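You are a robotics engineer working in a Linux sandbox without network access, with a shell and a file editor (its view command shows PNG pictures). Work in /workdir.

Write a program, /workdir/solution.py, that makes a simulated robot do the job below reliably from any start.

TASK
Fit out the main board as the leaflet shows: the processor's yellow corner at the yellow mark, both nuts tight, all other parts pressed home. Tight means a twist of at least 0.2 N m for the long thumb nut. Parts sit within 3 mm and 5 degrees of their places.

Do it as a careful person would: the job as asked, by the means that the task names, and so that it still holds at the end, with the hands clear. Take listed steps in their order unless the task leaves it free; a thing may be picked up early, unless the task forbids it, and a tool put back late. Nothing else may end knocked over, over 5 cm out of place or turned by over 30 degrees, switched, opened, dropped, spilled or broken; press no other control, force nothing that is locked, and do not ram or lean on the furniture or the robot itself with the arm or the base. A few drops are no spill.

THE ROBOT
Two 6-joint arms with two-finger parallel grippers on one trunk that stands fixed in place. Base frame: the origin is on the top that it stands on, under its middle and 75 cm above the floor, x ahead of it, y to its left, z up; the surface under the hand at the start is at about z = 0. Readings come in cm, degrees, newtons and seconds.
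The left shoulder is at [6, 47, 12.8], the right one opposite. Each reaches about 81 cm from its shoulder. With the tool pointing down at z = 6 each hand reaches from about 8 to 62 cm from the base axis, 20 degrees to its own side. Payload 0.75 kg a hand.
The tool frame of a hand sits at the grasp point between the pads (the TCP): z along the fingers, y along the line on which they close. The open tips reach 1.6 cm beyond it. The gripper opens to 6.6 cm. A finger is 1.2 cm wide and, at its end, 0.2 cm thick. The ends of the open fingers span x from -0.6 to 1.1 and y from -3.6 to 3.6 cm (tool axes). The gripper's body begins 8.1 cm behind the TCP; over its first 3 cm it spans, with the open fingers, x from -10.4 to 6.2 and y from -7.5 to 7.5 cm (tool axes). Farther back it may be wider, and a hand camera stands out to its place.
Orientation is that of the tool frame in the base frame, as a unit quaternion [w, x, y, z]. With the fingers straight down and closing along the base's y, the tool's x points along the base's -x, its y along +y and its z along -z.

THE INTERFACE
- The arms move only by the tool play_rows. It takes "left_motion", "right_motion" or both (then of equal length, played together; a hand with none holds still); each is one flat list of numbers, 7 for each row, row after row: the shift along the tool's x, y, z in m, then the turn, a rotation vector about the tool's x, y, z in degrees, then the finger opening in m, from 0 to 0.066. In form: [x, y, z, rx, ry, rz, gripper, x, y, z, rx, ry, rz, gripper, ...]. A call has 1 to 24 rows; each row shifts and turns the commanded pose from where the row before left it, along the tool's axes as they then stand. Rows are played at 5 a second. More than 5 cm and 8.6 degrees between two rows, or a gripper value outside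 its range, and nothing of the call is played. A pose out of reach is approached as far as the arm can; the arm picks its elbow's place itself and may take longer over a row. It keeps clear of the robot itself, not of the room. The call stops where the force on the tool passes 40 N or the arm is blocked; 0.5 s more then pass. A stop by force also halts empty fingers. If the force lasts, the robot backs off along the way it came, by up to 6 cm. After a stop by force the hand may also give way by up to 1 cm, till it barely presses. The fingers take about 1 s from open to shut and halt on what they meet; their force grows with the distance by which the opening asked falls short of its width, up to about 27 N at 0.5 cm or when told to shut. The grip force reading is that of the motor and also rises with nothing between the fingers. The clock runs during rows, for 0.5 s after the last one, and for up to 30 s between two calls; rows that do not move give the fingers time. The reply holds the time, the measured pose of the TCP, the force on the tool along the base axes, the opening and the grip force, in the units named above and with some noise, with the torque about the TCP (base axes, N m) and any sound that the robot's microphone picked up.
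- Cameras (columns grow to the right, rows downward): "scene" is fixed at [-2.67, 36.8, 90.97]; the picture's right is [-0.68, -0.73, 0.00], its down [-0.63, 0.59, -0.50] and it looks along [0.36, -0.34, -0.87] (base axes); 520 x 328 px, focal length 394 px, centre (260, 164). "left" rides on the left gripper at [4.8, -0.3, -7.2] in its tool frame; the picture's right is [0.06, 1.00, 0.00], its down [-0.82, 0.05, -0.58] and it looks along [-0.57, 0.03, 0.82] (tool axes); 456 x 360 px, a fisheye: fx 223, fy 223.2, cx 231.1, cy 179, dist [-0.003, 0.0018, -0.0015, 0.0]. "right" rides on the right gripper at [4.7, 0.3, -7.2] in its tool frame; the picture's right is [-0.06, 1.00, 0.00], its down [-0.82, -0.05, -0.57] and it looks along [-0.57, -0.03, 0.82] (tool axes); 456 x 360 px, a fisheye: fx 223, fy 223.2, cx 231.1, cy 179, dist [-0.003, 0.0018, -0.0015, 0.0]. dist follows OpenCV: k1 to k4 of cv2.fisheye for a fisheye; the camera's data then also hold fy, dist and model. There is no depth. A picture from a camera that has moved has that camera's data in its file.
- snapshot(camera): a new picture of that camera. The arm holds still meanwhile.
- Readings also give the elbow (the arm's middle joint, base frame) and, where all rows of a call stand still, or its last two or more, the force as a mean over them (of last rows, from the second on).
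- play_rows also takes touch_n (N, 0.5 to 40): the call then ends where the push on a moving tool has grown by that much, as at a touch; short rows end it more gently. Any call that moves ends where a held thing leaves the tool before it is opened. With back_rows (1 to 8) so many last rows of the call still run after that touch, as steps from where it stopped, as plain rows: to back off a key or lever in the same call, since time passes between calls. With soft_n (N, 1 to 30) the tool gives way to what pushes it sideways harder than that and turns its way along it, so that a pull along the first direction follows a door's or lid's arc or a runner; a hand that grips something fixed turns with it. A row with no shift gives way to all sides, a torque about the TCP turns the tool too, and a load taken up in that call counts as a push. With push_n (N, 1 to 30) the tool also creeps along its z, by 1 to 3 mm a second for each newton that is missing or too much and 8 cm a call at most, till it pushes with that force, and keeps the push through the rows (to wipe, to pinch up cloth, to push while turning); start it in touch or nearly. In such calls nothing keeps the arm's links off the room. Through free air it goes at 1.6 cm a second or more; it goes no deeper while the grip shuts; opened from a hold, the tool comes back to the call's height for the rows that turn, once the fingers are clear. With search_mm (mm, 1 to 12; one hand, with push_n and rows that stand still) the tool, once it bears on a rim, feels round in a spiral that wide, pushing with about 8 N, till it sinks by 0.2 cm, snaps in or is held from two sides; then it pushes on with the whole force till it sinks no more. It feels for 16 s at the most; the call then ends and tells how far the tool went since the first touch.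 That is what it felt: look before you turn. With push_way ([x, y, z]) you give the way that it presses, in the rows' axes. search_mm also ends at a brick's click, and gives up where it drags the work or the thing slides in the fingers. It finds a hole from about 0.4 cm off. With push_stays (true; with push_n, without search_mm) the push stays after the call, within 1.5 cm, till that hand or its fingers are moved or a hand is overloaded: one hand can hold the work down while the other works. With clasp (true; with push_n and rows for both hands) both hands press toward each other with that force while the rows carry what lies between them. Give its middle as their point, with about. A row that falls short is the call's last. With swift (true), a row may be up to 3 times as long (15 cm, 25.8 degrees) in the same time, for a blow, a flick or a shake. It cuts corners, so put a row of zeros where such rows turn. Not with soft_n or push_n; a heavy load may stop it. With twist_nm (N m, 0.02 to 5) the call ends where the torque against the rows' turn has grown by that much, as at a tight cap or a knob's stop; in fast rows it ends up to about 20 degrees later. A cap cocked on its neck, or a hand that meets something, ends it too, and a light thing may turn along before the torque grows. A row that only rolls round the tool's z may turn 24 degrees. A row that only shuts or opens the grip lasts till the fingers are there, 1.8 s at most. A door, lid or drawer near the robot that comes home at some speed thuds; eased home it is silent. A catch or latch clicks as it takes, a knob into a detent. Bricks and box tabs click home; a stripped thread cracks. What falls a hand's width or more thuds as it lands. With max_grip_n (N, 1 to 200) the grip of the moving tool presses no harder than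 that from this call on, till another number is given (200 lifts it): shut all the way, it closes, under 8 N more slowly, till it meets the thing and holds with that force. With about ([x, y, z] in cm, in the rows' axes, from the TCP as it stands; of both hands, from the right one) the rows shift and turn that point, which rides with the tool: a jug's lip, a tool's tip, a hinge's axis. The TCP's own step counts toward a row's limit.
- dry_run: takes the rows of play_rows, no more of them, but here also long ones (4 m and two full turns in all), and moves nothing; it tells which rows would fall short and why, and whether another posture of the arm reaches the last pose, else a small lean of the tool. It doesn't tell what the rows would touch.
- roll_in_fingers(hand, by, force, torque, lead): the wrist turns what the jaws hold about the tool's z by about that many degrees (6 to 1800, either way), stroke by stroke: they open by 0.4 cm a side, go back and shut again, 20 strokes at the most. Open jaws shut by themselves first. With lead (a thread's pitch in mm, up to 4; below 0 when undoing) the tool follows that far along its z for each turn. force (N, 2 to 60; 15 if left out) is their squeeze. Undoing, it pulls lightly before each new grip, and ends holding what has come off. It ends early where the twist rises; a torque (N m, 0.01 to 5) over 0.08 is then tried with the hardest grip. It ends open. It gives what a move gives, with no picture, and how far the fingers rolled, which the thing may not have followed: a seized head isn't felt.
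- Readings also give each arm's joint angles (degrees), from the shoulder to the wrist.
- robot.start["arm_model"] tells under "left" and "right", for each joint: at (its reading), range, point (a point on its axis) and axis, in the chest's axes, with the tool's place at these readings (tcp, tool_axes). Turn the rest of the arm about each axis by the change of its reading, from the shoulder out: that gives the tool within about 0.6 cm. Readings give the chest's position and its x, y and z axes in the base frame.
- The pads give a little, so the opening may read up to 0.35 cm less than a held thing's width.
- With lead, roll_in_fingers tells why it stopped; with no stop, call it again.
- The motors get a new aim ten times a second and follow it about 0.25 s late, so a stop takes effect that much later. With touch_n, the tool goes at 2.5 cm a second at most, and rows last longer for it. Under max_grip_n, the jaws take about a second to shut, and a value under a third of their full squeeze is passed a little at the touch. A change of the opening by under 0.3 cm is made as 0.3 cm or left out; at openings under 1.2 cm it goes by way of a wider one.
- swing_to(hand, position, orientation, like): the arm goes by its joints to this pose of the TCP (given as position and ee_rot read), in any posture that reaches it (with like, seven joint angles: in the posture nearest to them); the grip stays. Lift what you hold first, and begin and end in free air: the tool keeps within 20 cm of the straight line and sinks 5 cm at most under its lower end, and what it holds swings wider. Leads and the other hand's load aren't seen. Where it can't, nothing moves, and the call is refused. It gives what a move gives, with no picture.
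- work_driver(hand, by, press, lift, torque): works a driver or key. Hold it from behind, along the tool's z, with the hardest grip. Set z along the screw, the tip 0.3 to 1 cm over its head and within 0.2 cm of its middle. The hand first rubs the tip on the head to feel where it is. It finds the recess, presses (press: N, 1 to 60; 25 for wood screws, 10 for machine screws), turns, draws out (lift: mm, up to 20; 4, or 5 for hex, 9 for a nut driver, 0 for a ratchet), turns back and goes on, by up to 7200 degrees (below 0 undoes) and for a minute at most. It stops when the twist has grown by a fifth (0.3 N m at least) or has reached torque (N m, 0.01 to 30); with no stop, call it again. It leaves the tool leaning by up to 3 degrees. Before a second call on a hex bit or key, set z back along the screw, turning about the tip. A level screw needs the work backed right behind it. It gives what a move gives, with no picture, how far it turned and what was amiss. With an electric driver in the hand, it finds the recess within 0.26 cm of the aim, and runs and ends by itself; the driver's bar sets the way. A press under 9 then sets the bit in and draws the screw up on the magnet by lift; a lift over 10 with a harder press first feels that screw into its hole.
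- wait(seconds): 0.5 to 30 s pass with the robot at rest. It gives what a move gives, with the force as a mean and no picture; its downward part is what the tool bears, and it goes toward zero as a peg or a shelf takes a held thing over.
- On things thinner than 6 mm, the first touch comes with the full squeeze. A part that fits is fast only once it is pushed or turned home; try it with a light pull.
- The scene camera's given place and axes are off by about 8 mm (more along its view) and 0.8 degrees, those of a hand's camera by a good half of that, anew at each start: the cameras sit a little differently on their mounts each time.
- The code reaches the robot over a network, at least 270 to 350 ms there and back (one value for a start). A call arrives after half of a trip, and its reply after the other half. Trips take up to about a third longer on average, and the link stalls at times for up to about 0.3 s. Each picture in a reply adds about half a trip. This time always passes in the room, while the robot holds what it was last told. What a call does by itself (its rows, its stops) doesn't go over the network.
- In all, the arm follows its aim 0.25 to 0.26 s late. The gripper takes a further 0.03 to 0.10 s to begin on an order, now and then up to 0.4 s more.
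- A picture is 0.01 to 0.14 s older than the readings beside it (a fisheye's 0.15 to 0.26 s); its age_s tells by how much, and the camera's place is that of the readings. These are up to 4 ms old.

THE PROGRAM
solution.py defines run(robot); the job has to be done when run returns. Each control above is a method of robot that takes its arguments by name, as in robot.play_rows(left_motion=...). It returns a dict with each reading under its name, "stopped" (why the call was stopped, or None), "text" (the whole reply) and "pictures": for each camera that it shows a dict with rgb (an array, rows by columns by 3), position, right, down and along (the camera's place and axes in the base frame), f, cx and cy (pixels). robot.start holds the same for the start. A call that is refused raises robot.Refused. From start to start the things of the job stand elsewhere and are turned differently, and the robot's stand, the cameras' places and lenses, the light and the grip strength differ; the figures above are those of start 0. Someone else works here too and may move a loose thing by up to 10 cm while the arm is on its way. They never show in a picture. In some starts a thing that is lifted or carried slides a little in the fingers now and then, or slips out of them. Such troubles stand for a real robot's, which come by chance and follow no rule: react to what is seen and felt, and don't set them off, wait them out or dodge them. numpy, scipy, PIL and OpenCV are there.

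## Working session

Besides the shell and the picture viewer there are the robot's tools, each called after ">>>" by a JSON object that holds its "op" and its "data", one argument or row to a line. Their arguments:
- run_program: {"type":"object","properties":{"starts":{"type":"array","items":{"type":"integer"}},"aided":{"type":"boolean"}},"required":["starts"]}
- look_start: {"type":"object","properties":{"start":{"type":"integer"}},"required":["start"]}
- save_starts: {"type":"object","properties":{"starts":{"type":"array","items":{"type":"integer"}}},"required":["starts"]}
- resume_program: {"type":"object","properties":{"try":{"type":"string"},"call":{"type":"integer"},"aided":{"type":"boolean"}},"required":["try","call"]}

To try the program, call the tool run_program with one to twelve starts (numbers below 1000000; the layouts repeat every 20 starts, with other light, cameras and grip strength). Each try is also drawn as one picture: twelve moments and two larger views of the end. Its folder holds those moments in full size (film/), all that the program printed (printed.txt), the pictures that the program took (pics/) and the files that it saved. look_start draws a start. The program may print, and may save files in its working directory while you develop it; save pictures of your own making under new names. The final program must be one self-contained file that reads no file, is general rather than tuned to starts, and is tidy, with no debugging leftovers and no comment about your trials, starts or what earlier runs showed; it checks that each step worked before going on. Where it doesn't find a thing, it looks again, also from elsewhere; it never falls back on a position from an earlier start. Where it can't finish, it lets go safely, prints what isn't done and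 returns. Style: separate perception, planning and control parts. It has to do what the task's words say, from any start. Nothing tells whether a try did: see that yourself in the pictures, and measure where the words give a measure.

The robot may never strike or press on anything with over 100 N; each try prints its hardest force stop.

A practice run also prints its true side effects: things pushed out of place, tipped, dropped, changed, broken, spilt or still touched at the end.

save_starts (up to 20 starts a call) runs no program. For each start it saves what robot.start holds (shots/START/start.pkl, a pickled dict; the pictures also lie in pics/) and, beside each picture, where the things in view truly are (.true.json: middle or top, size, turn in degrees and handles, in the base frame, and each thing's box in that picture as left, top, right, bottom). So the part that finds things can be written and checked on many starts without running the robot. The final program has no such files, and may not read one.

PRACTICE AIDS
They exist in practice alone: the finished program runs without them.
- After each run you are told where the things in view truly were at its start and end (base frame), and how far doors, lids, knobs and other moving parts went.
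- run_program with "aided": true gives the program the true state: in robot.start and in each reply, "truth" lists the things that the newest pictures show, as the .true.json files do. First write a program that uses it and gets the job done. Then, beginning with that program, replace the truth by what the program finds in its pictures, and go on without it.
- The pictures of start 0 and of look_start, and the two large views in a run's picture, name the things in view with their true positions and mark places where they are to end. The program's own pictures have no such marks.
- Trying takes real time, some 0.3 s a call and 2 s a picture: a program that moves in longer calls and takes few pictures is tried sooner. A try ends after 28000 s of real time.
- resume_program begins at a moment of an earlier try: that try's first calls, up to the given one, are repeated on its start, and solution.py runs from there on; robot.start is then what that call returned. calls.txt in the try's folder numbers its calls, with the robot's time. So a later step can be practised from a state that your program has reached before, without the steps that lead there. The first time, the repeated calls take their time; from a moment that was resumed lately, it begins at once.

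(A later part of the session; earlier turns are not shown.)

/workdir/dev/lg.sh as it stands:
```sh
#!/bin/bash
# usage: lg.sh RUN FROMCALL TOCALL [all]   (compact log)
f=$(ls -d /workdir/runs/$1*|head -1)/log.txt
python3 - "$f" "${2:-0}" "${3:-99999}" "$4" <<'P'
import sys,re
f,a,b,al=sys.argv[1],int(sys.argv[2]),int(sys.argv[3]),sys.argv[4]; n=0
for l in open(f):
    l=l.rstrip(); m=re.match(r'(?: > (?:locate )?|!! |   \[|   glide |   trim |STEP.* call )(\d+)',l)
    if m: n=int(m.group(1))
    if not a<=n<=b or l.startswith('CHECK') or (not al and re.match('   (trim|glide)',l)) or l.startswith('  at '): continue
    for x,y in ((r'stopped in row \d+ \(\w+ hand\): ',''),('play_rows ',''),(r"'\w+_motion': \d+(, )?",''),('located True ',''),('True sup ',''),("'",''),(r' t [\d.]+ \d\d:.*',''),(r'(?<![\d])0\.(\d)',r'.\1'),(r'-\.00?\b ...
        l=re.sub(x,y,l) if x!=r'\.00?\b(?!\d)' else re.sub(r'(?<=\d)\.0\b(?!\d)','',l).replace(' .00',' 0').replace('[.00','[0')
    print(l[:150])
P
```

```bash
cd /workdir; tail -25 runs/024_start1/log.txt | cut -c1-200; echo; dev/lg.sh 024_start2 200 545 | head -150
```

```text
             ~~~~~~~~~~~~^^^^^^
  File "/workdir/src/s_fitting.py", line 74, in feel_in
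    self.press(hold.side, hold.tool_for(turned), kind.forces)
    ~~~~~~~~~~^^^^^^^^^^^^^^^^^^^^^^^^^^^^^^^^^^^^^^^^^^^^^^^
  File "/workdir/src/s_fitting.py", line 56, in press
    arm.bear(self.eyes.posture(side, shift(-drift) @ target), force)
    ~~~~~~~~^^^^^^^^^^^^^^^^^^^^^^^^^^^^^^^^^^^^^^^^^^^^^^^^^^^^^^^^
  File "/workdir/dev/h.py", line 79, in g
    r=f(self,*a,**k)
  File "/workdir/src/p_arm.py", line 104, in bear
    self.play([*np.linspace(self.aim, rest, 3)[1:], *np.linspace(rest, loaded, 5)[1:], loaded, loaded, loaded, rest])
    ~~~~~~~~~^^^^^^^^^^^^^^^^^^^^^^^^^^^^^^^^^^^^^^^^^^^^^^^^^^^^^^^^^^^^^^^^^^^^^^^^^^^^^^^^^^^^^^^^^^^^^^^^^^^^^^^^
  File "/workdir/src/p_arm.py", line 51, in play
    self.read(self.robot.play_rows(**{self.side + "_motion": motion}, **options))
              ~~~~~~~~~~~~~~~~~~~~^^^^^^^^^^^^^^^^^^^^^^^^^^^^^^^^^^^^^^^^^^^^^^
  File "/workdir/dev/h.py", line 12, in g
    t0=time.time(); r=f(**k); CUR[name]=CUR.get(name,0)+time.time()-t0; s.n+=1; s.truth=r.get('truth') or getattr(s,'truth',None); s.last=r; s.t=r.get('time_s',s.t)
                      ~^^^^^
           ~~~~~~~~~~~~^^
Refused: row 10 steps farther than a row can; nothing moved


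STEP 5 orange module call 200
 > 200 pick l w2.2 t45lo c2.4
 confirm ok [0 -.02 -.01 | -.5 -.4 .0] T[-.04 .04 -.03] yaw 134/-135 tilt 90/89
 closed [-.02 -.01 .02 | .1 -.3 -.1] then [-.05 .05 -.12 | .1 .2 .1]
 held .90 n 47 [-.09 0 -.06 | -.1 -.7 .1] w 2.08 T[-.01 .08 -.06] yaw -174/-135 tilt 90/90
 > 208 seat l w2.2 t46 c1.3
 held .89 n 44 [.04 .01 -.01 | -.1 .3 .1] w 2.08 T[.18 .01 -.10] yaw 89/180 tilt 0/1
 wr< [.03 .02 .96 | -.3 0 .3]
 wr> [-.09 .07 .49 | -.3 .5 .3]
 bore 11 to [-.08 .07 .49 | -.5 .3 .1]
 bore 17 to [-.08 .06 .46 | -.3 .0 -.1]
 bore 23 to [-.10 .06 .44 | -.3 .1 -.2]
 held .95 n 42 [.12 0 -.20 | .0 -.4 0] w 2.08 T[.15 .03 .10] yaw 90/180 tilt 1/0
 wr< [.04 -.01 1.00 | -.1 -.2 .2]
 wr> [-.07 .13 .61 | -.1 .3 .1]
!! 225 orange module: did not go into its socket
 held .93 n 44 [0 .01 .01 | .0 .2 .0] w 2.08 T[.13 .06 .07] yaw 90/-180 tilt 1/0
 > 227 seat l w2.2 t46 c2.3
 held .87 n 45 [-.01 0 .01 | .0 .0 0] w 2.08 T[.19 0 .12] yaw 90/180 tilt 1/0
 wr< [.04 .03 .90 | .3 -.5 -.1]
 wr> [.10 -.19 .82 | -.7 .1 .6]
 held 1.00 n 31 [-.05 0 .22 | .0 4.2 -.1] w 2.08 T[.15 -.16 -.15] yaw 90/-179 tilt 0/5
 held .89 n 44 [.03 0 -.16 | 0 -4.1 0] w 2.08 T[.13 .04 .01] yaw 91/-179 tilt 1/1
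 wr< [.03 -.01 .88 | .2 -.3 -.3]
 wr> [-.12 .06 .43 | -.1 .2 .3]
 [246] heard: snap
 bore 11 to [-.11 .06 .05 | -.2 .2 .0] True
STEP 6 white plug call 248
 > 248 pick r w1.7 t0 c6.2
 confirm ok [-.04 -.04 -.01 | -.2 .2 -.2] T-
 closed [.02 0 -.01 | .3 -.1 .1] then [.22 -.20 0 | -.5 -.3 .0]
 held .56 n 49 [.16 .01 -.06 | .0 -9.8 .2] w 1.59 T-
 > 257 stage r w1.7 t10 c3.9 @4,-29 up[1, .0, .0]
 held .64 n 46 noloc [.10 .01 -.51 | .2 -18.7 .2] w 1.59 T-
 > 259 seat r w1.7 t62lo c2.9
 held .42 n 38 noloc [.02 0 0 | 0 .5 .0] w 1.59 T-
 wr< [.01 -.03 .90 | -.1 0 .1]
 wr> [.03 -.05 .70 | -.8 -.6 .6]
 held .43 n 41 noloc [.01 -.01 -.01 | .1 .1 -.2] w 1.59 T-
 wr< [.02 .04 1.03 | .1 -.1 .1]
 wr> [.25 -.19 .61 | -.7 -.7 .5]
!! 273 white plug: did not go into its socket
 held False sup .25 n 41 noloc w 1.59 T-
 > 275 seat r w1.7 t62lo c4
 held .31 n 41 noloc [0 -.01 -.01 | .1 .0 -.2] w 1.59 T-
 wr< [.04 .02 1.17 | -.6 -.3 .6]
 wr> [-.09 -.09 .27 | -.9 -.3 .4]
 bore 11 to [-.09 .05 .25 | -.2 -.4 .4]
 bore 17 to [-.06 .09 .22 | -.2 -.3 .8]
 bore 23 to [-.06 .06 .22 | 0 -.2 .7]
 held .69 n 14 noloc [-.13 0 .23 | .0 -5.4 -.1] w 1.59 T-
 held .35 n 47 noloc [.09 0 .04 | .0 -2.3 -.1] w 1.59 T-
 wr< [.02 -.02 1.23 | -.1 -.7 0]
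 wr> [-.30 -.31 -.12 | -1.1 .5 .3]
 bore 11 to [-.15 -.08 -.01 | -.3 .1 .1]
 bore 17 to [0 .04 .07 | -.2 -.1 .4]
 bore 23 to [-.01 .01 .04 | -.2 -.1 .3]
 held .54 n 31 noloc [.11 0 -.01 | -.2 -1.3 .1] w 1.59 T-
 confirm True False [-.36 -.01 .14 | 0 3.3 -.1] T-
 > locate 300 [ 8.07 -8.177 4.549]
 find 3 views None
 find 5 views (array([ 7.81, -8.51, 4.36]), array([ 1. , -.02, .03]), np.False_, T-)
 > 308 pick r w1.7 t17 c4.6
 confirm True False [0 0 .02 | .0 .0 -.1] T-
 closed [-.04 -.06 .01 | -.1 0 -.1] then [-.10 .05 -.11 | .1 .2 .0]
 held .57 n 55 [.06 0 .52 | .1 12.2 -.2] w 1.59 T-
 > 317 stage r w1.7 t3 c4 @4,-29 up[1, .0, .0]
 held .55 n 41 [-.16 .01 -.10 | -.2 -13.9 -.2] w 1.59 T-
 > 319 stage r w1.7 t17 c4.1 @4,-29 up[1, .0, .0]
 held False sup .04 n 43 w 1.59 T-
 confirm ok [.19 -.15 .10 | .1 .0 -.6] T-
 > 327 pick r w1.7 t60lo c1.9
 confirm False True noloc [0 0 0 | .0 .0 .0] T-
!! 329 white plug: is not where it should be
 > locate 329 [ 5.24 -30.207 1.372]
 find 3 views None
 find 5 views None
 find 18 views None
 find 20 views (array([ 5.18, -30.21, 1.35]), array([ 1., 0., -0.]), np.False_, T-)
 > 379 pick r w1.7 t60lo c2.1
 confirm False False noloc [0 0 0 | .0 .0 .0] T-
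!! 382 white plug: is not where it should be
 > locate 382 [ 5.184 -30.205 1.35 ]
 find 3 views None
 find 5 views None
 find 18 views (array([ 5.11, -30.25, 1.41]), array([1. , 0. , .01]), np.False_, T-)
 > 428 pick r w1.7 t59lo c2
 confirm False False [0 0 0 | .0 .0 .0] T-
!! 430 white plug: is not where it should be
 > locate 430 [ 5.106 -30.25 1.413]
 find 3 views None
 find 5 views (array([ 5.22, -30.21, 1.38]), array([-1., -0., -0.]), np.False_, T[.12 -.11 -.02] yaw 45/-180 tilt 90/90)
 > 438 pick r w1.7 t45lo c2
 confirm True False [0 0 0 | -.1 .1 .1] T[.12 -.11 -.02] yaw 45/-164 tilt 90/90
 closed [.09 -.16 -.33 | .1 .1 -.1] then [-.04 -.04 0 | -.1 -.1 .3]
 held .83 n 30 [-.02 0 0 | .0 -.9 -.1] w 1.59 T[.15 -.12 .04] yaw 46/123 tilt 90/91
 > 447 seat r w1.7 t46 c1.5
 held .88 n 27 [.08 0 .03 | .0 -.7 -.1] w 1.59 T-
 wr< [.13 -.03 .78 | 1.1 1.3 -.8]
 wr> [.05 -.12 .75 | -.7 -.2 .2]
 held .76 n 27 [.05 0 .01 | .0 -.5 0] w 1.59 T-
 held .88 n 19 [-.09 0 .13 | .1 -.4 -.2] w 1.59 T-
 wr< [.03 .01 .94 | .3 .2 -.3]
 wr> [0 -.06 .62 | -1.1 -.4 .6]
 held .89 n 19 [.10 0 -.09 | .0 3.2 -.1] w 1.59 T-
!! 466 white plug: did not go into its socket
 held .86 n 20 [.07 0 -.11 | .0 -1 -.1] w 1.59 T-
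 > 468 seat r w1.7 t45 c2.4
 held .76 n 31 [-.01 0 -.03 | .1 -.2 -.1] w 1.59 T-
 wr< [.12 -.08 1.09 | 1 .6 -1.1]
 wr> [.08 .08 .77 | -.4 -.5 .4]
 held .84 n 19 [.05 0 .56 | 0 24.7 .1] w 1.59 T-
 held .91 n 18 [.07 0 -.06 | 0 2.4 .0] w 1.59 T-
 wr< [-.08 -.06 .30 | 2.2 -21.2 -4.6]
 wr> [-.15 -.32 -.82 | -.9 1.1 .0]
 bore 11 to [.07 -.20 -.49 | -.6 .5 -.1]
 bore 17 to [.03 -.25 -.53 | -.6 .6 -.5]
 bore 23 to [-.11 -.04 -.71 | -.8 .7 -.4]
 held .47 n 21 [-.02 0 0 | 0 .0 .1] w 1.59 T-
 confirm False False [0 0 0 | .0 .0 .0] T-
!! 493 white plug: is not where it should be
 > locate 493 [ 8.041 -8.197 3. ]
 find 3 views (array([ -2.37, -19.48, 2.59]), array([ .87, -.14, .48]), np.False_, T-)
 find 5 views None
 find 18 views None
 find 20 views None
!! 543 white plug: is not to be found
FAILED white plug
END 544 1250.4 15:31:14 rss 433 cpu 151
```

```bash
cd /workdir; cat dev/sheet.py; python3 dev/sheet.py 024_start2 248 495; ls v | head -30
```

```text
import sys,glob,cv2,numpy as np
from show import grid
run=glob.glob(f'/workdir/runs/{sys.argv[1]}*')[0]; a,b=(int(sys.argv[2]),int(sys.argv[3])) if len(sys.argv)>2 else (0,9999)
fs=[f for f in sorted(glob.glob(run+'/shots/*.png')) if a<=int(f[-8:-4])<=b][:24]
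grid([cv2.imread(f)[...,::-1] for f in fs],min(6,len(fs)),'a',labels=['']*99)
a.png
b.png
c.png
m0.png
m1.png
```

View /workdir/v/a.png

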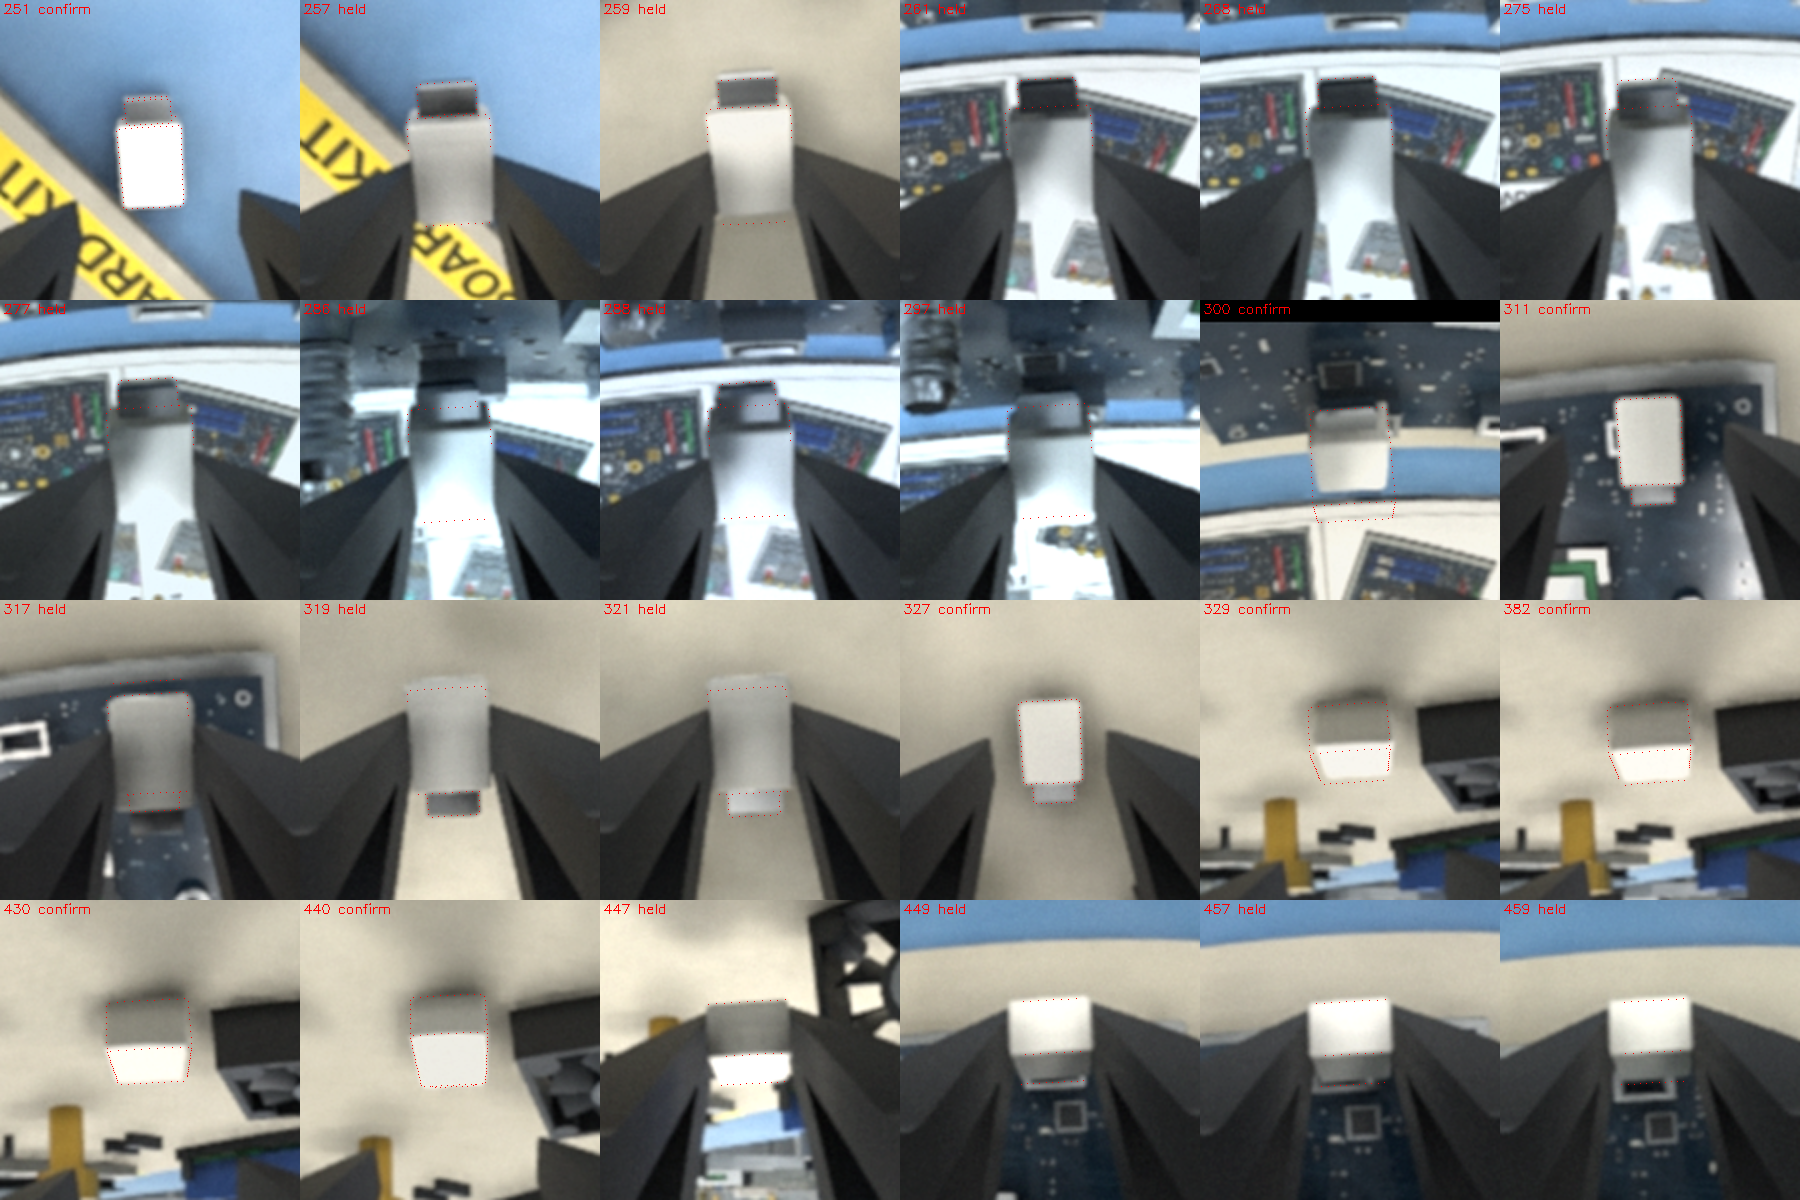

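```bash
cd /workdir; dev/lg.sh 024_start7 500 600 | head -60; echo ======; dev/lg.sh 024_start10 285 410 | head -50; echo =====;  dev/lg.sh 024_start12 50 130 | head -50
```

```text
 wr< [.01 .02 1.06 | -.3 .1 .1]
 wr> [.04 .01 .42 | .7 -.4 -.4]
 bore 11 to [.05 -.02 .39 | .2 -.4 -.2]
 [508] heard: snap
 bore 17 to [.01 .03 .07 | .2 .2 -.2] True
STEP 9 heat sink call 510
 > 510 pick r w6 t15lo c.5
 confirm ok noloc [-.01 0 .04 | .1 -.2 0] T[0 -.01 .11] yaw 177/-93 tilt 0/0
 closed [.01 .02 -.02 | .3 .1 -.4] then [0 -.09 -.06 | -.4 -.1 .1]
 [518] the held thing left the tool; SYNC
!! 518 heat sink: the hand was stopped
 > locate 518 [ 10.388 -33.391 3. ]
 find 2 views (array([ 10.24, -33.27, 2.3 ]), array([-0. , -.01, 1. ]), np.True_, T[.04 .03 0] yaw 176/-94 tilt 0/1)
 > 522 pick r w6 t14lo c.5
 confirm ok noloc [.03 -.01 .04 | .0 -.8 -.2] T[.05 .03 .04] yaw 176/86 tilt 0/0
 closed [.11 .04 .06 | 0 -.1 .2] then [-.01 -.02 -.02 | -.1 .0 -.1]
 held .40 n 244 noloc [-.13 .03 -.03 | .3 1.2 .1] w 5.94 T[.09 .04 .06] yaw 176/86 tilt 0/0
 > 530 seat r w6 t16lo c.2
 held .58 n 242 [.01 .02 .02 | .0 .2 0] w 5.94 T[.12 0 .02] yaw -90/-179 tilt 1/0
 wr< [-.02 -.04 1.60 | .1 .3 -.4]
 wr> [-.07 -.15 .61 | -.9 .0 .1]
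 bore 5 to [.06 -.11 .01 | -.4 -.4 .0]
 held .65 n 238 [-.06 .01 -.06 | .0 -.1 0] w 5.94 T[.07 .06 -.07] yaw -90/180 tilt 0/1
 confirm False False [0 0 0 | .0 .0 .0] T[.07 .06 .03] yaw -90/180 tilt 0/1
!! 543 heat sink: is not where it should be
 > locate 543 [ 2.273 -4.536 3. ]
 find 3 views None
 find 5 views None
 find 18 views None
 find 20 views None
!! 593 heat sink: is not to be found
 > locate 593 [ 2.273 -4.536 3. ]
 find 3 views None
 find 5 views None
 find 18 views None
 find 20 views None
======
 closed [-.03 -.03 .02 | .1 .2 -.1] then [-.01 -.01 -.03 | 0 0 0]
 held .52 n 223 [.04 -.05 -.01 | -.1 -1.4 -.1] w 5.98 T[.02 .03 -.02] yaw -90/0 tilt 0/1
 > 290 seat r w6 t16 c.2
 held .64 n 218 [-.02 -.01 -.03 | 0 .1 0] w 5.98 T[.04 .11 .02] yaw -90/-0 tilt 1/0
 wr< [.01 -.01 1.83 | 0 0 -.1]
 wr> [-.11 -.11 1.04 | 0 .1 .0]
 bore 5 to [-.10 -.08 .19 | .1 .0 0]
 held .61 n 210 [.01 0 -.01 | .1 .2 0] w 5.98 T[.10 .07 -.02] yaw -90/-0 tilt 1/0
 confirm True False [-.01 -.03 -.05 | -.7 -.2 0] T[.09 .06 .14] yaw -90/-0 tilt 0/0
 > locate 301 [ 2.2 -4.532 5.583]
 find 3 views (array([ 2.18, -4.54, 5.42]), array([ .01, -0. , 1. ]), np.False_, T[.08 .06 .02] yaw -90/-0 tilt 0/1)
 find 5 views None
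 find 18 views None
 find 20 views None
!! 351 heat sink: is not to be found
 > locate 351 [ 2.178 -4.542 3. ]
 find 2 views (array([ 2.17, -4.56, 5.39]), array([-.01, -.01, 1. ]), np.False_, T[.07 .04 -.01] yaw -90/-0 tilt 0/0)
 find 4 views None
 find 18 views None
 find 20 views None
!! 401 heat sink: is not to be found
 > locate 401 [ 2.169 -4.561 3. ]
 find 2 views None
 find 4 views None
 find 18 views None
 find 20 views None
=====
 held .56 n 248 [-.03 .04 -.06 | 0 -.5 .4] w 3.67 T[.06 -.08 -.07] yaw -91/-0 tilt 0/2
 > 52 seat r w3.8 t1 c.9
 held .40 n 247 [.03 .02 -.03 | 0 -.5 .1] w 3.67 T[.04 .02 -.09] yaw -90/0 tilt 1/0
 confirm ok [-.09 .06 -.22 | .0 -.1 -.2] T[.03 .03 -.04] yaw -90/-0 tilt 0/0
STEP 1 beeper call 63
 > 63 pick l w1.4 t35 c4.8
 confirm ok [0 0 0 | 5.8 2.4 -.1] T[-.01 -.01 -.02] yaw -65/-65 tilt 90/90
!! 72 beeper: the fingers did not meet as they should
 > locate 73 [-3.107 17.387 1.484]
 find 2 views (array([-3.21, 17.56, 1.49]), array([ .07, -1. , -0. ]), np.True_, T[-.01 .06 -.01] yaw 115/-65 tilt 90/90)
 > 77 pick l w1.4 t37 c4.8
 confirm ok [.01 0 -.01 | 4 1.5 .2] T[0 .06 -.02] yaw 115/-65 tilt 90/90
 closed [-.13 -.11 -.15 | -.2 .3 0] then [0 .07 -.19 | .3 .2 .2]
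 held .68 n 59 [.08 .02 0 | -.4 2.6 .2] w 1.26 T[-.02 .18 -.29] yaw -26/-65 tilt 97/93
 > 86 stage l w1.4 t28 c5.2 @2,24 up[.3, -1, .0]
 held .82 n 55 [.03 0 -.03 | .1 1.3 -.1] w 1.26 T[-.08 -.06 -.21] yaw -90/105 tilt 95/91
 confirm ok [.16 -.19 .15 | 23.9 5.9 .0] T[.04 -.02 -.01] yaw -75/105 tilt 90/90
 > 95 pick l w1.4 t45 c2.4
 confirm ok [-.01 0 -.03 | -2.4 -.4 0] T[.03 -.02 -.04] yaw -75/-75 tilt 90/90
 closed [-.04 .01 .05 | -.2 -.1 .1] then [-.02 .02 -.05 | .0 .0 .0]
 held .82 n 73 [.02 .01 .03 | .1 -.7 -.2] w 1.26 T[0 0 -.12] yaw -73/-76 tilt 89/89
 > 103 seat l w1.4 t44lo c1.3
 held .90 n 73 [0 0 .02 | .3 -.2 -.3] w 1.26 T[-.03 0 -.03] yaw 0/-90 tilt 2/0
 wr< [.01 -.06 .85 | .5 -.1 .1]
 wr> [-.04 -.01 .39 | -.2 .7 .2]
 bore 11 to [-.05 -.02 .37 | -.1 .3 .3]
 [114] heard: snap
 bore 17 to [-.05 -.02 .02 | .1 .3 .3] True
STEP 2 chipset cooler call 116
 > locate 116 [15.903 18.442 1.069]
 find 6 views (array([ .45, -29.33, 2.53]), array([ .14, .92, -.37]), np.True_, T[-15.35 -47.73 1.43] yaw -50/160 tilt 3/112)
 > 120 pick r w2.4 t38 c3.9
 confirm False True [0 0 0 | .0 .0 .0] T[-15.35 -47.73 1.43] yaw -50/160 tilt 3/112
!! 123 chipset cooler: is not where it should be
 > locate 124 [ .448 -29.332 2.528]
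 find 3 views (array([15.99, 18.19, 1.26]), array([-.9 , -.16, .41]), np.True_, T[.19 -.21 .16] yaw -50/-159 tilt 3/66)
 > 128 NO MOVE
!! 128 chipset cooler: there is no way to its seat
 > 128 NO MOVE
!! 128 chipset cooler: there is no way to its seat
 > 128 NO MOVE
!! 128 chipset cooler: there is no way to its seat
 > 128 NO MOVE
!! 128 chipset cooler: there is no way to its seat
 > 128 NO MOVE
!! 128 chipset cooler: there is no way to its seat
 > 128 NO MOVE
!! 128 chipset cooler: there is no way to its seat
FAILED chipset cooler
END 129 365.2 15:10:08 rss 442 cpu 199
```

```bash
cd /workdir; dev/lg.sh 024_start3 318 800 | grep -v "twist\|torque 0.0\|torque -" | head -150
```

```text
 wr< [-.03 -.06 1.14 | -.4 0 .1]
 wr> [-.03 -.11 .45 | -.7 -.2 .3]
 bore 11 to [-.03 -.06 .38 | -.2 -.2 .0]
 [322] heard: snap
 bore 17 to [-.08 -.08 -.12 | -.4 -.1 .4] True
STEP 9 heat sink call 324
 > 324 pick r w6 t12 c.5
 confirm ok [.03 -.01 -.02 | -.3 -.1 -.4] T[.01 -.02 -.02] yaw 129/-140 tilt 8/7
 closed [0 .07 0 | .0 -.1 .5] then [0 -.01 -.02 | 0 0 0]
 held .66 n 255 [.03 0 0 | -.3 .2 .3] w 5.96 T[.09 -.03 -.06] yaw 129/-140 tilt 7/7
 > 332 seat r w6 t15 c.2
 held .81 n 218 [.01 .03 -.01 | 0 -.1 .1] w 5.96 T[.05 0 -.07] yaw -90/-0 tilt 0/0
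 wr< [-.02 0 1.82 | .0 -.2 -.3]
 wr> [-.09 -.11 .60 | -.5 .4 .1]
 bore 5 to [-.07 -.09 .01 | -.3 .1 -.1]
 held .75 n 207 [.02 .02 -.01 | .1 .4 .1] w 5.96 T[.09 .03 -.10] yaw -90/-0 tilt 0/0
 confirm False False [0 0 0 | .0 .0 .0] T[.09 .03 0] yaw -90/-0 tilt 0/0
!! 345 heat sink: is not where it should be
 > locate 345 [ 2.194 -4.573 3. ]
 find 3 views (array([ 2.2 , -4.53, 5.42]), array([0., 0., 1.]), np.False_, T[.10 .07 .02] yaw -90/-0 tilt 0/0)
 find 5 views (array([ 2.2 , -4.54, 5.41]), array([ 0., -0., 1.]), np.False_, T[.10 .06 .01] yaw -90/-0 tilt 0/0)
STEP 10 first nut call 353
 > 353 pick r w2.4 t20 c4.1
 confirm ok [0 .01 .01 | .4 10.2 1.9] T[.01 -.02 .01] yaw -91/180 tilt 80/79
 > 355 pick r w2.4 t21 c4.2
 confirm ok [0 0 0 | -.3 -5 -1] T[.02 -.02 0] yaw -91/176 tilt 80/80
 closed [-.02 -.03 -.31 | -.2 .2 .1] then [-.06 .02 -.13 | -.4 .1 .5]
 held .69 n 65 [.01 -.01 -.02 | .1 1.4 -.1] w 2.32 T[.07 -.02 -.14] yaw -96/177 tilt 80/81
 > 363 stage r w2.4 t61lo c3.7 @-21,20 up[.0, 0, 1]
 held .44 n 62 [-.06 0 -.02 | -.1 -.1 .3] w 2.32 T[.01 -.10 -.08] yaw -49/-150 tilt 2/1
 confirm ok [.01 0 .06 | .5 -.4 1.7] T[-.04 -.05 -.06] yaw -50/-148 tilt 0/0
 > 370 pick l w2.4 t0 c.7
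 confirm ok [-.04 .07 -.02 | .0 .1 -1.2] T[-.07 .01 -.09] yaw -50/-59 tilt 0/0
 closed [.01 .01 .07 | .1 .1 .3] then [-.04 .04 -.16 | -.2 -.1 .1]
 held .72 n 60 [-.13 .01 -.11 | .4 .5 .0] w 2.32 T[.05 .04 -.08] yaw -50/-59 tilt 0/0
 > 379 seat l w2.4 t1 c.1
 held .83 n 63 [.03 -.01 -.01 | .2 -.5 .0] w 2.32 T[.05 0 -.03] yaw 143/134 tilt 1/1
 wr< [-.11 .08 1.02 | .5 .1 .6]
 wr> [0 .09 .52 | .0 .3 .2]
 held .78 n 56 [-.03 .01 -.04 | .0 0 0] w 2.22 T[.03 -.02 -.10] yaw 135/135 tilt 0/0
 torque .50 q6 4 w 2.24 T[.05 .01 -.05] yaw 124/135 tilt 0/0
 [434] left hand out of reach, approached as far as the arm can: row 1 (row 1: the arm cant take that pose from this posture; short by .0 cm and 3 deg
 confirm ok [.05 -.02 -.08 | -.3 -.3 -4.9] T[.09 0 -.13] yaw 124/130 tilt 0/0
STEP 11 second nut call 437
 > 437 pick r w2.4 t35lo c3
 confirm ok [-.02 -.01 0 | .2 -2.9 .6] T[.04 .03 .02] yaw 98/-171 tilt 80/79
 closed [-.02 .10 -.02 | .3 .2 .5] then [-.04 -.08 -.12 | -.1 0 -.2]
 held .76 n 39 [-.10 0 -.02 | .0 1.7 0] w 2.26 T[.06 -.02 -.04] yaw 102/-171 tilt 80/78
 > 446 stage r w2.4 t43 c2.5 @0,-27 up[0, 0, 1]
 held .62 n 42 [.18 .02 -.07 | .3 -1.2 .2] w 2.26 T[-.02 -.05 .08] yaw -80/16 tilt 2/1
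 confirm ok [.06 -.06 -.05 | -.2 -.2 4.1] T[.01 -.09 -.04] yaw -78/19 tilt 0/0
 > 455 pick r w2.4 t0 c.3
 confirm ok [-.01 .04 -.02 | .4 .2 1] T[.01 -.06 -.06] yaw -78/35 tilt 0/1
 closed [-.05 .02 .07 | 0 -.1 .1] then [-.03 -.07 -.10 | .2 .2 -.3]
 held .47 n 62 [-.03 .03 -.04 | -.4 .2 0] w 2.38 T[-.03 -.07 -.06] yaw -78/35 tilt 1/1
 > 463 seat r w2.4 t0 c.1
 held .60 n 60 [.10 .01 -.16 | .1 -1.2 0] w 2.38 T[.13 0 .04] yaw -98/15 tilt 1/1
 wr< [.12 -.10 1.79 | -.5 0 -.5]
 wr> [.01 -.02 .70 | -.3 -.1 0]
 held .60 n 60 [.03 0 .03 | .0 .1 0] w 2.38 T[.06 .01 .02] yaw -98/15 tilt 0/0
 confirm False False [0 0 0 | .0 .0 .0] T[-2.25 .41 1.55] yaw 3/15 tilt 108/0
!! 486 second nut: is not where it should be
 > locate 486 [ 2.25 -9.49 3. ]
 find 3 views (array([ 4.63, -9.9 , 4.64]), array([ .19, -.93, -.31]), np.True_, T[.13 0 -.06] yaw 3/-84 tilt 108/108)
 > 490 pick r w1.4 t25 c5.7
 confirm ok [-.01 .01 .01 | 1.5 .4 -.6] T[.13 .01 -.05] yaw 3/86 tilt 108/108
 closed [-.08 -.11 -.16 | -.2 .4 -.5] then [-.05 .06 .12 | -.1 0 .2]
 held .56 n 74 [-.06 .05 -.01 | .2 .1 .6] w 1.34 T[.10 -.05 .04] yaw 1/85 tilt 107/108
 > 499 stage r w1.4 t11 c5.2 @-1,-26 up[0, 1, .2]
 held .55 n 71 [-.05 -.01 0 | -.1 .6 -.2] w 1.34 T[.03 .01 .11] yaw 75/45 tilt 79/80
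 confirm True False [-.11 -.19 -.15 | .8 -.3 -2.9] T[.02 0 .02] yaw 132/42 tilt 80/79
 > locate 507 [ .496 -27.045 1.985]
 find 3 views (array([ .35, -27.29, 1.8 ]), array([-.3 , .94, .18]), np.True_, T[.05 .01 0] yaw 132/39 tilt 80/80)
 > 511 pick r w2.4 t50lo c3.1
 confirm ok [0 0 0 | -2.8 3 -1] T[.04 0 0] yaw 132/40 tilt 80/79
 closed [-.03 0 0 | -.1 .3 -.1] then [.06 -.05 -.03 | -.2 -.1 .1]
 held .62 n 40 [-.05 .01 .01 | .1 .3 .0] w 2.28 T[0 -.07 -.05] yaw 130/40 tilt 80/79
 > 519 stage r w2.4 t30 c2.4 @0,-27 up[.0, 0, 1]
 held .69 n 38 [.10 0 .06 | .0 -.9 0] w 2.28 T[.07 -.11 .08] yaw -53/-150 tilt 1/1
 confirm ok [0 .03 -.01 | -.3 -.1 .6] T[-.02 -.06 -.04] yaw -53/-149 tilt 0/0
 > 528 pick r w2.4 t0 c.3
 confirm ok [-.01 .02 .01 | .3 .2 -.2] T[-.03 -.05 -.03] yaw -53/30 tilt 0/0
 closed [0 -.02 -.02 | -.1 .2 .2] then [.03 -.05 -.01 | 0 .0 -.3]
 held .56 n 61 [.04 .02 0 | .1 .3 0] w 2.28 T[.06 -.06 .03] yaw -53/30 tilt 1/1
 > 536 seat r w2.4 t0 c.1
 held .58 n 57 [.01 0 -.01 | .0 -.2 .0] w 2.28 T[.09 -.03 -.06] yaw -23/60 tilt 1/0
 wr< [.07 .11 2.06 | .0 .2 -1]
 wr> [-.01 -.07 .65 | -.6 .2 .1]
 held .67 n 58 [.02 .02 .01 | .0 .0 .0] w 2.22 T[.13 -.03 -.01] yaw -29/60 tilt 0/1
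 torque .34 q6 65 w 2.20 T[.05 .01 -.05] yaw -104/60 tilt 0/0
!! 610 second nut: the hand was held up
 > locate 610 [ 2.25 -9.49 6.25]
 find 2 views (array([ 2.24, -9.5 , 6.22]), array([-0. , .01, 1. ]), np.True_, T[.04 0 -.08] yaw -104/54 tilt 0/1)
STEP 12 fan call 614
 > 614 pick r w5.4 t15 c.6
 confirm ok noloc [.01 .04 .02 | .0 .1 -.2] T[.03 0 -.01] yaw -95/85 tilt 0/0
 closed [.05 -.05 -.03 | .0 .1 -.2] then [-.09 .01 -.12 | 0 .0 -.1]
 held .86 n 119 noloc [-.07 .04 -.12 | .1 -.5 -.1] w 5.28 T[.05 0 -.03] yaw -95/85 tilt 0/1
 > 622 seat r w5.4 t16 c.2
 held .52 n 117 [.08 -.01 .06 | .1 -.2 -.1] w 5.28 T[.06 -.06 .03] yaw -180/0 tilt 1/0
 wr< [-.01 .03 .55 | .7 .7 -.6]
 wr> [-.03 -.06 .11 | -.1 .1 -.2]
 bore 11 to [-.01 -.01 .33 | -.2 .0 -.2]
 bore 17 to [.01 -.04 .23 | -.1 .3 -.1]
 [633] heard: snap
 bore 23 to [-.02 -.03 0 | -.2 .2 0] True
STEP 13 first memory module call 635
 > 635 pick r w.7 t1 c.4
 confirm ok [-.02 -.02 0 | -.2 .3 .0] T[-.03 -.06 .01] yaw -90/-0 tilt 0/1
 closed [.10 -.10 -.03 | -.1 0 -.2] then [-.11 -.03 -.09 | .1 .1 -.1]
 held .76 n 90 [-.04 .02 -.03 | .4 -.1 -.2] w .60 T[-.03 -.10 -.09] yaw -90/-0 tilt 1/2
 > 643 seat r w.7 t0 c.2
 held .58 n 90 [0 0 0 | 0 -.1 -.1] w .60 T[.10 -.14 -.16] yaw -90/0 tilt 1/0
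 wr< [.01 -.06 .55 | .2 -.1 .1]
 wr> [.01 -.04 .39 | -.1 -.1 .3]
 bore 14 to [0 -.06 .33 | .2 -.1 .1]
 bore 21 to [.02 -.07 .22 | -.2 .0 .1]
 bore 28 to [.01 -.07 .12 | .1 -.1 .1]
 held .46 n 89 [.01 -.01 0 | -.3 2.2 -.1] w .60 T[.01 -.14 -.25] yaw -90/0 tilt 5/2
 wr< [.13 -.04 1.08 | 2.9 -.2 -.3]
 wr> [0 -.13 .16 | -.5 .0 .1]
 [664] heard: snap
 bore 14 to [0 -.08 -.14 | .1 -.1 .1] True
STEP 14 second memory module call 666
 > 666 pick r w.7 t1 c.5
 confirm ok [-.03 .02 .02 | .3 .7 -.1] T[-.02 -.02 .08] yaw -90/0 tilt 0/0
 closed [.13 -.10 .07 | -.1 -.1 0] then [-.13 -.02 -.09 | .1 .1 0]
 held .78 n 91 [-.02 .03 0 | .7 -.8 .0] w .60 T[0 -.07 -.03] yaw -90/-0 tilt 0/1
 > 675 seat r w.7 t1 c.2
 held .61 n 90 [0 .01 .02 | .1 -.1 -.1] w .60 T[.04 -.07 -.03] yaw -90/0 tilt 1/0
 wr< [-.04 -.04 .73 | .3 .1 .0]
 wr> [-.07 -.07 .45 | -.1 -.2 .0]
 bore 14 to [-.05 -.03 .37 | .2 -.1 .1]
 bore 21 to [-.06 0 .24 | .2 -.1 .1]
 bore 28 to [-.05 .01 .22 | .4 -.2 .0]
 held .60 n 89 [-.02 -.02 -.02 | -.3 -2 0] w .60 T[.07 -.10 -.16] yaw -90/-0 tilt 2/2
 wr< [-.04 -.10 .74 | .3 .3 -.1]
 wr> [-.03 -.14 .35 | -.2 .1 .2]
 bore 14 to [-.04 -.08 .28 | .1 .1 .1]
 bore 21 to [-.03 -.07 .23 | -.1 .1 .0]
 bore 28 to [-.04 -.08 .10 | -.2 .2 .1]
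!! 698 second memory module: did not go into its socket
 held .61 n 92 [-.08 0 -.14 | .1 -2.7 .2] w .60 T[-.02 -.18 -.13] yaw -90/-0 tilt 2/3
 > 700 seat r w.7 t5 c1.2
 held .60 n 92 [-.02 0 .02 | .0 -.1 -.1] w .60 T[.03 -.11 -.11] yaw -90/-0 tilt 1/0
 wr< [.15 .01 .96 | .5 .9 -.4]
 wr> [.20 -.30 .54 | -.3 .1 -.3]
 bore 14 to [.28 -.10 .58 | .5 -.3 -.3]
 bore 21 to [.24 -.11 .57 | .4 -.4 -.5]
 [712] heard: snap
```

```bash
cd /workdir/src; cat d_camera.py; grep -n "def \|^class " c_kinematics.py e_calibration.py
```

```text
# ======================================================================================
# Perception: pictures, and fitting models to their edges
# ======================================================================================

OPPONENT = np.array([[0.33, 0.34, 0.33], [1.0, -1.0, 0.0], [0.5, 0.5, -1.0]])


class Lens:
    """A fisheye lens."""

    def __init__(self, picture):
        self.f = np.array([picture["f"], picture["fy"]])
        self.c = np.array([picture["cx"], picture["cy"]])
        self.k = np.r_[np.array(picture["dist"])[::-1], 1.0]
        self.height, self.width = picture["rgb"].shape[:2]
        pixels = np.dstack(np.meshgrid(np.arange(self.width), np.arange(self.height)))
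        self.grid = self.rays(pixels)
        self.usable = np.linalg.norm(pixels - self.c, axis=-1) < 0.49 * self.width

    def project(self, points):
        r = np.hypot(points[..., 0], points[..., 1]) + 1e-12
        theta = np.arctan2(r, points[..., 2])
        return points[..., :2] * (theta * np.polyval(self.k, theta ** 2) / r)[..., None] * self.f + self.c

    def rays(self, pixels):
        xy = (np.asarray(pixels, float) - self.c) / self.f
        d = np.linalg.norm(xy, axis=-1) + 1e-12
        theta = d
        for _ in range(3):
            theta = d / np.polyval(self.k, theta ** 2)
        return np.concatenate([xy * (np.sin(theta) / d)[..., None], np.cos(theta)[..., None]], -1)


@dataclass
class View:
    """A picture with its lens, the camera's pose and the pixels that show the room rather than the hand."""
    rgb: np.ndarray
    lens: Lens
    pose: np.ndarray
    free: np.ndarray
    located: bool = False
    gain: np.ndarray = field(default_factory=lambda: np.ones(3, np.float32))

    def project(self, points):
        return self.lens.project((np.asarray(points) - self.pose[:3, 3]) @ self.pose[:3, :3])

    def rays(self, pixels):
        return self.lens.rays(pixels) @ self.pose[:3, :3].T

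    def shows(self, pixels):
        u, v = np.moveaxis(np.round(pixels).astype(int), -1, 0)
        inside = (u >= 0) & (u < self.lens.width) & (v >= 0) & (v < self.lens.height)
        return inside & self.free[v * inside, u * inside]

    def sample(self, pixels, image=None):
        pixels = pixels.astype(np.float32)
        image = self.rgb if image is None else image
        return self.gain * cv2.remap(image, pixels[..., 0], pixels[..., 1], cv2.INTER_LINEAR, borderMode=cv2.BORDER_REPLICATE)


def shaded(hits):
    """The colour to expect where rays hit: faces that look up are the brightest."""
    return hits.colour * (0.5 + 0.5 * hits.normal[:, 2:3])


@dataclass
class Edges:
    """Visible edge points of a solid in one view: their indices, and the change of colour to expect across them."""
    index: np.ndarray
    contrast: np.ndarray


def edge_frames(view, solid, M, index):
    """World points, their pixels and the edges' unit normals in the picture."""
    points = apply(M, solid.points[index])
    pixels = view.project(points)
    along = unit(view.project(points + 0.01 * solid.tangents[index] @ M[:3, :3].T) - pixels)
    return points, pixels, along[:, ::-1] * [-1, 1]


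def visible_edges(view, solid, M, others):
    eye = view.pose[:3, 3]
    sight = unit(apply(inv(M), eye) - solid.points)
    facing = (np.einsum("nfk,nk->nf", solid.flanks, sight) > 0).sum(1)
    across = np.abs((solid.tangents * sight).sum(1)) < 0.95
    index = np.flatnonzero(np.where(solid.smooth, facing == 1, facing > 0) & across)
    index = index[view.shows(view.project(apply(M, solid.points[index])))]
    points, pixels, normals = edge_frames(view, solid, M, index)
    hits = cast([(solid, M)] + others, eye, view.rays(np.vstack([pixels - 0.7 * normals, pixels + 0.7 * normals])))
    n, distance = len(index), np.linalg.norm(points - eye, axis=1)
    depth, own = hits.depth.reshape(2, n), hits.body.reshape(2, n) == 0
    slack = np.where(solid.smooth[index], 0.05, 0.025) * distance
    seen = (own & (np.abs(depth - distance) < slack)).any(0) & (depth > distance - slack).all(0)
    colours = shaded(hits) @ OPPONENT.T
    contrast = colours[n:] - colours[:n]
    seen &= np.linalg.norm(contrast, axis=1) > 10
    return Edges(index[seen], contrast[seen])


def measure_edges(view, solid, M, edges, reach):
    """Looks up to reach pixels across each edge point for the expected change of colour.

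    Returns the points, how their offsets change with their world positions, the offsets found and their weights."""
    points, pixels, normals = edge_frames(view, solid, M, edges.index)
    if not len(points):
        return points, points, np.zeros(0), np.zeros(0)
    steps = np.arange(-reach - 1.5, reach + 1.51, 0.5)
    lines = pixels[:, None] + steps[:, None] * normals[:, None]
    along = normals[:, None, ::-1] * [-1, 1]
    strip = sum(view.sample(lines + s * along) for s in (-1, 0, 1)) / 3
    level = np.einsum("nsc,nc->ns", strip, unit(edges.contrast) @ OPPONENT)
    rise = level[:, 3:] + level[:, 2:-1] - level[:, 1:-2] - level[:, :-3]
    rise = (rise[:, 1:] + rise[:, :-1]) / 4
    free = view.shows(lines)
    before, middle, after = rise[:, :-2], rise[:, 1:-1], rise[:, 2:]
    expected = np.linalg.norm(edges.contrast, axis=1)
    strength = np.minimum(middle / (0.4 * expected[:, None] + 4), 1 + middle / 1e3)
    peaks = np.where((middle >= before) & (middle > after) & free[:, :-6] & free[:, 6:], strength, 0)
    best = (peaks * np.exp(-0.7 * (steps[3:-3] / reach) ** 2)).argmax(1)
    rows = np.arange(len(best))
    a, b, c = before[rows, best], middle[rows, best], after[rows, best]
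    offsets = steps[3:-3][best] + 0.25 * np.clip((a - c) / np.minimum(a - 2 * b + c, -1e-6), -1, 1)
    weights = np.where(peaks[rows, best] > 0.2, peaks[rows, best], 0) * np.minimum(b / 25, 1)
    gradient = np.stack([((view.project(points + 0.01 * e) - pixels) * normals).sum(1) / 0.01 for e in (X, Y, Z)], 1)
    return points, gradient, offsets, weights


def robust_step(J, offsets, weights, scale, information, error):
    """Gauss-Newton step that mostly ignores offsets beyond scale, drawn toward error by the given information.

    Returns the step and the information that the offsets hold."""
    step = np.zeros(J.shape[1])
    for s in (3 * scale, 2 * scale, scale, scale):
        w = weights / (1 + ((offsets - J @ step) / s) ** 2) ** 2 / max(scale, 0.7) ** 2
        H = J.T @ (J * w[:, None])
        step = np.linalg.solve(H + information, J.T @ (w * offsets) + information @ error)
    return step, H


def spread(cm, degrees):
    """Information matrix of a pose that is known to so many cm and degrees."""
    return np.diag(1 / np.r_[np.broadcast_to(cm, 3), np.radians(np.broadcast_to(degrees, 3))] ** 2)


@dataclass
class Fit:
    """A fitted pose, its information matrix and the share of the model's edge points that the pictures bear out."""
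    pose: np.ndarray
    information: np.ndarray
    support: float
    count: int


def fit_pose(views, solid, M, others, information, reaches=(6, 4, 3, 2, 2), prior=None):
    """Refines the pose M of a solid, which stands among the other bodies, from its edges in the views."""
    prior = M if prior is None else prior
    drawn, H, support, count = None, np.zeros((6, 6)), 0.0, 0
    for reach in reaches:
        if drawn is None or angle(inv(drawn) @ M) > 3 or np.linalg.norm(drawn[:3, 3] - M[:3, 3]) > 0.3:
            drawn, edges = M, [visible_edges(view, solid, M, others) for view in views]
        found = [measure_edges(view, solid, M, e, reach) for view, e in zip(views, edges)]
        points, gradient, offsets, weights = (np.concatenate(column) for column in zip(*found))
        J = np.hstack([gradient, np.cross(points - M[:3, 3], gradient)])
        step, H = robust_step(J, offsets, weights, 0.35 * reach, information, difference(prior, M))
        M, count = nudge(M, step), len(offsets)
        support = (np.minimum(2 * weights, 1) * (np.abs(offsets - J @ step) < 1)).sum() / max(count, 10)
    return Fit(M, H, support, count)
c_kinematics.py:9:def about(axis, angles):
c_kinematics.py:20:class Chain:
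c_kinematics.py:26:    def __init__(self, model, chest):
c_kinematics.py:38:    def links(self, q):
c_kinematics.py:50:    def forward(self, q):
c_kinematics.py:53:    def inverse(self, M):
c_kinematics.py:67:    def margin(self, q):
c_kinematics.py:81:    def load(self, q):
e_calibration.py:8:class Calibration:
e_calibration.py:19:    def __init__(self, chains, mounts):
e_calibration.py:26:    def _terms(self, side, x):
e_calibration.py:31:    def base(self):
e_calibration.py:34:    def tool(self, side, q, x=None):
e_calibration.py:39:    def mount(self, side, x=None):
e_calibration.py:42:    def camera(self, side, q, x=None):
e_calibration.py:45:    def posture(self, side, M):
e_calibration.py:52:    def _slopes(self, predict):
e_calibration.py:63:    def doubt(self, side, q):
e_calibration.py:68:    def learn(self, side, q, M, information):
e_calibration.py:75:        def predict(x):
e_calibration.py:90:def plan_view(view, centre, half, cell, height):
e_calibration.py:98:def find_kit(view):
e_calibration.py:121:def best_shifts(view, solid, M, edges, radius, count):
e_calibration.py:140:def locate_camera(view, solid, covariance, others):
e_calibration.py:167:def read_pose(reply, side):
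e_calibration.py:172:def read_camera(picture):
e_calibration.py:177:class Eyes:
e_calibration.py:180:    def __init__(self, start, chains):
e_calibration.py:188:    def readings(self, side, picture):
e_calibration.py:191:    def see_fingers(self, side, picture, opening):
e_calibration.py:199:    def raw_view(self, side, picture, opening):
e_calibration.py:207:    def find_stand(self, side, picture, opening):
e_calibration.py:218:    def develop(self, side, picture, opening, bodies, learn=True):
e_calibration.py:233:    def balance(self, side, view, bodies):
e_calibration.py:247:    def tool(self, side, q):
e_calibration.py:250:    def posture(self, side, M):
```

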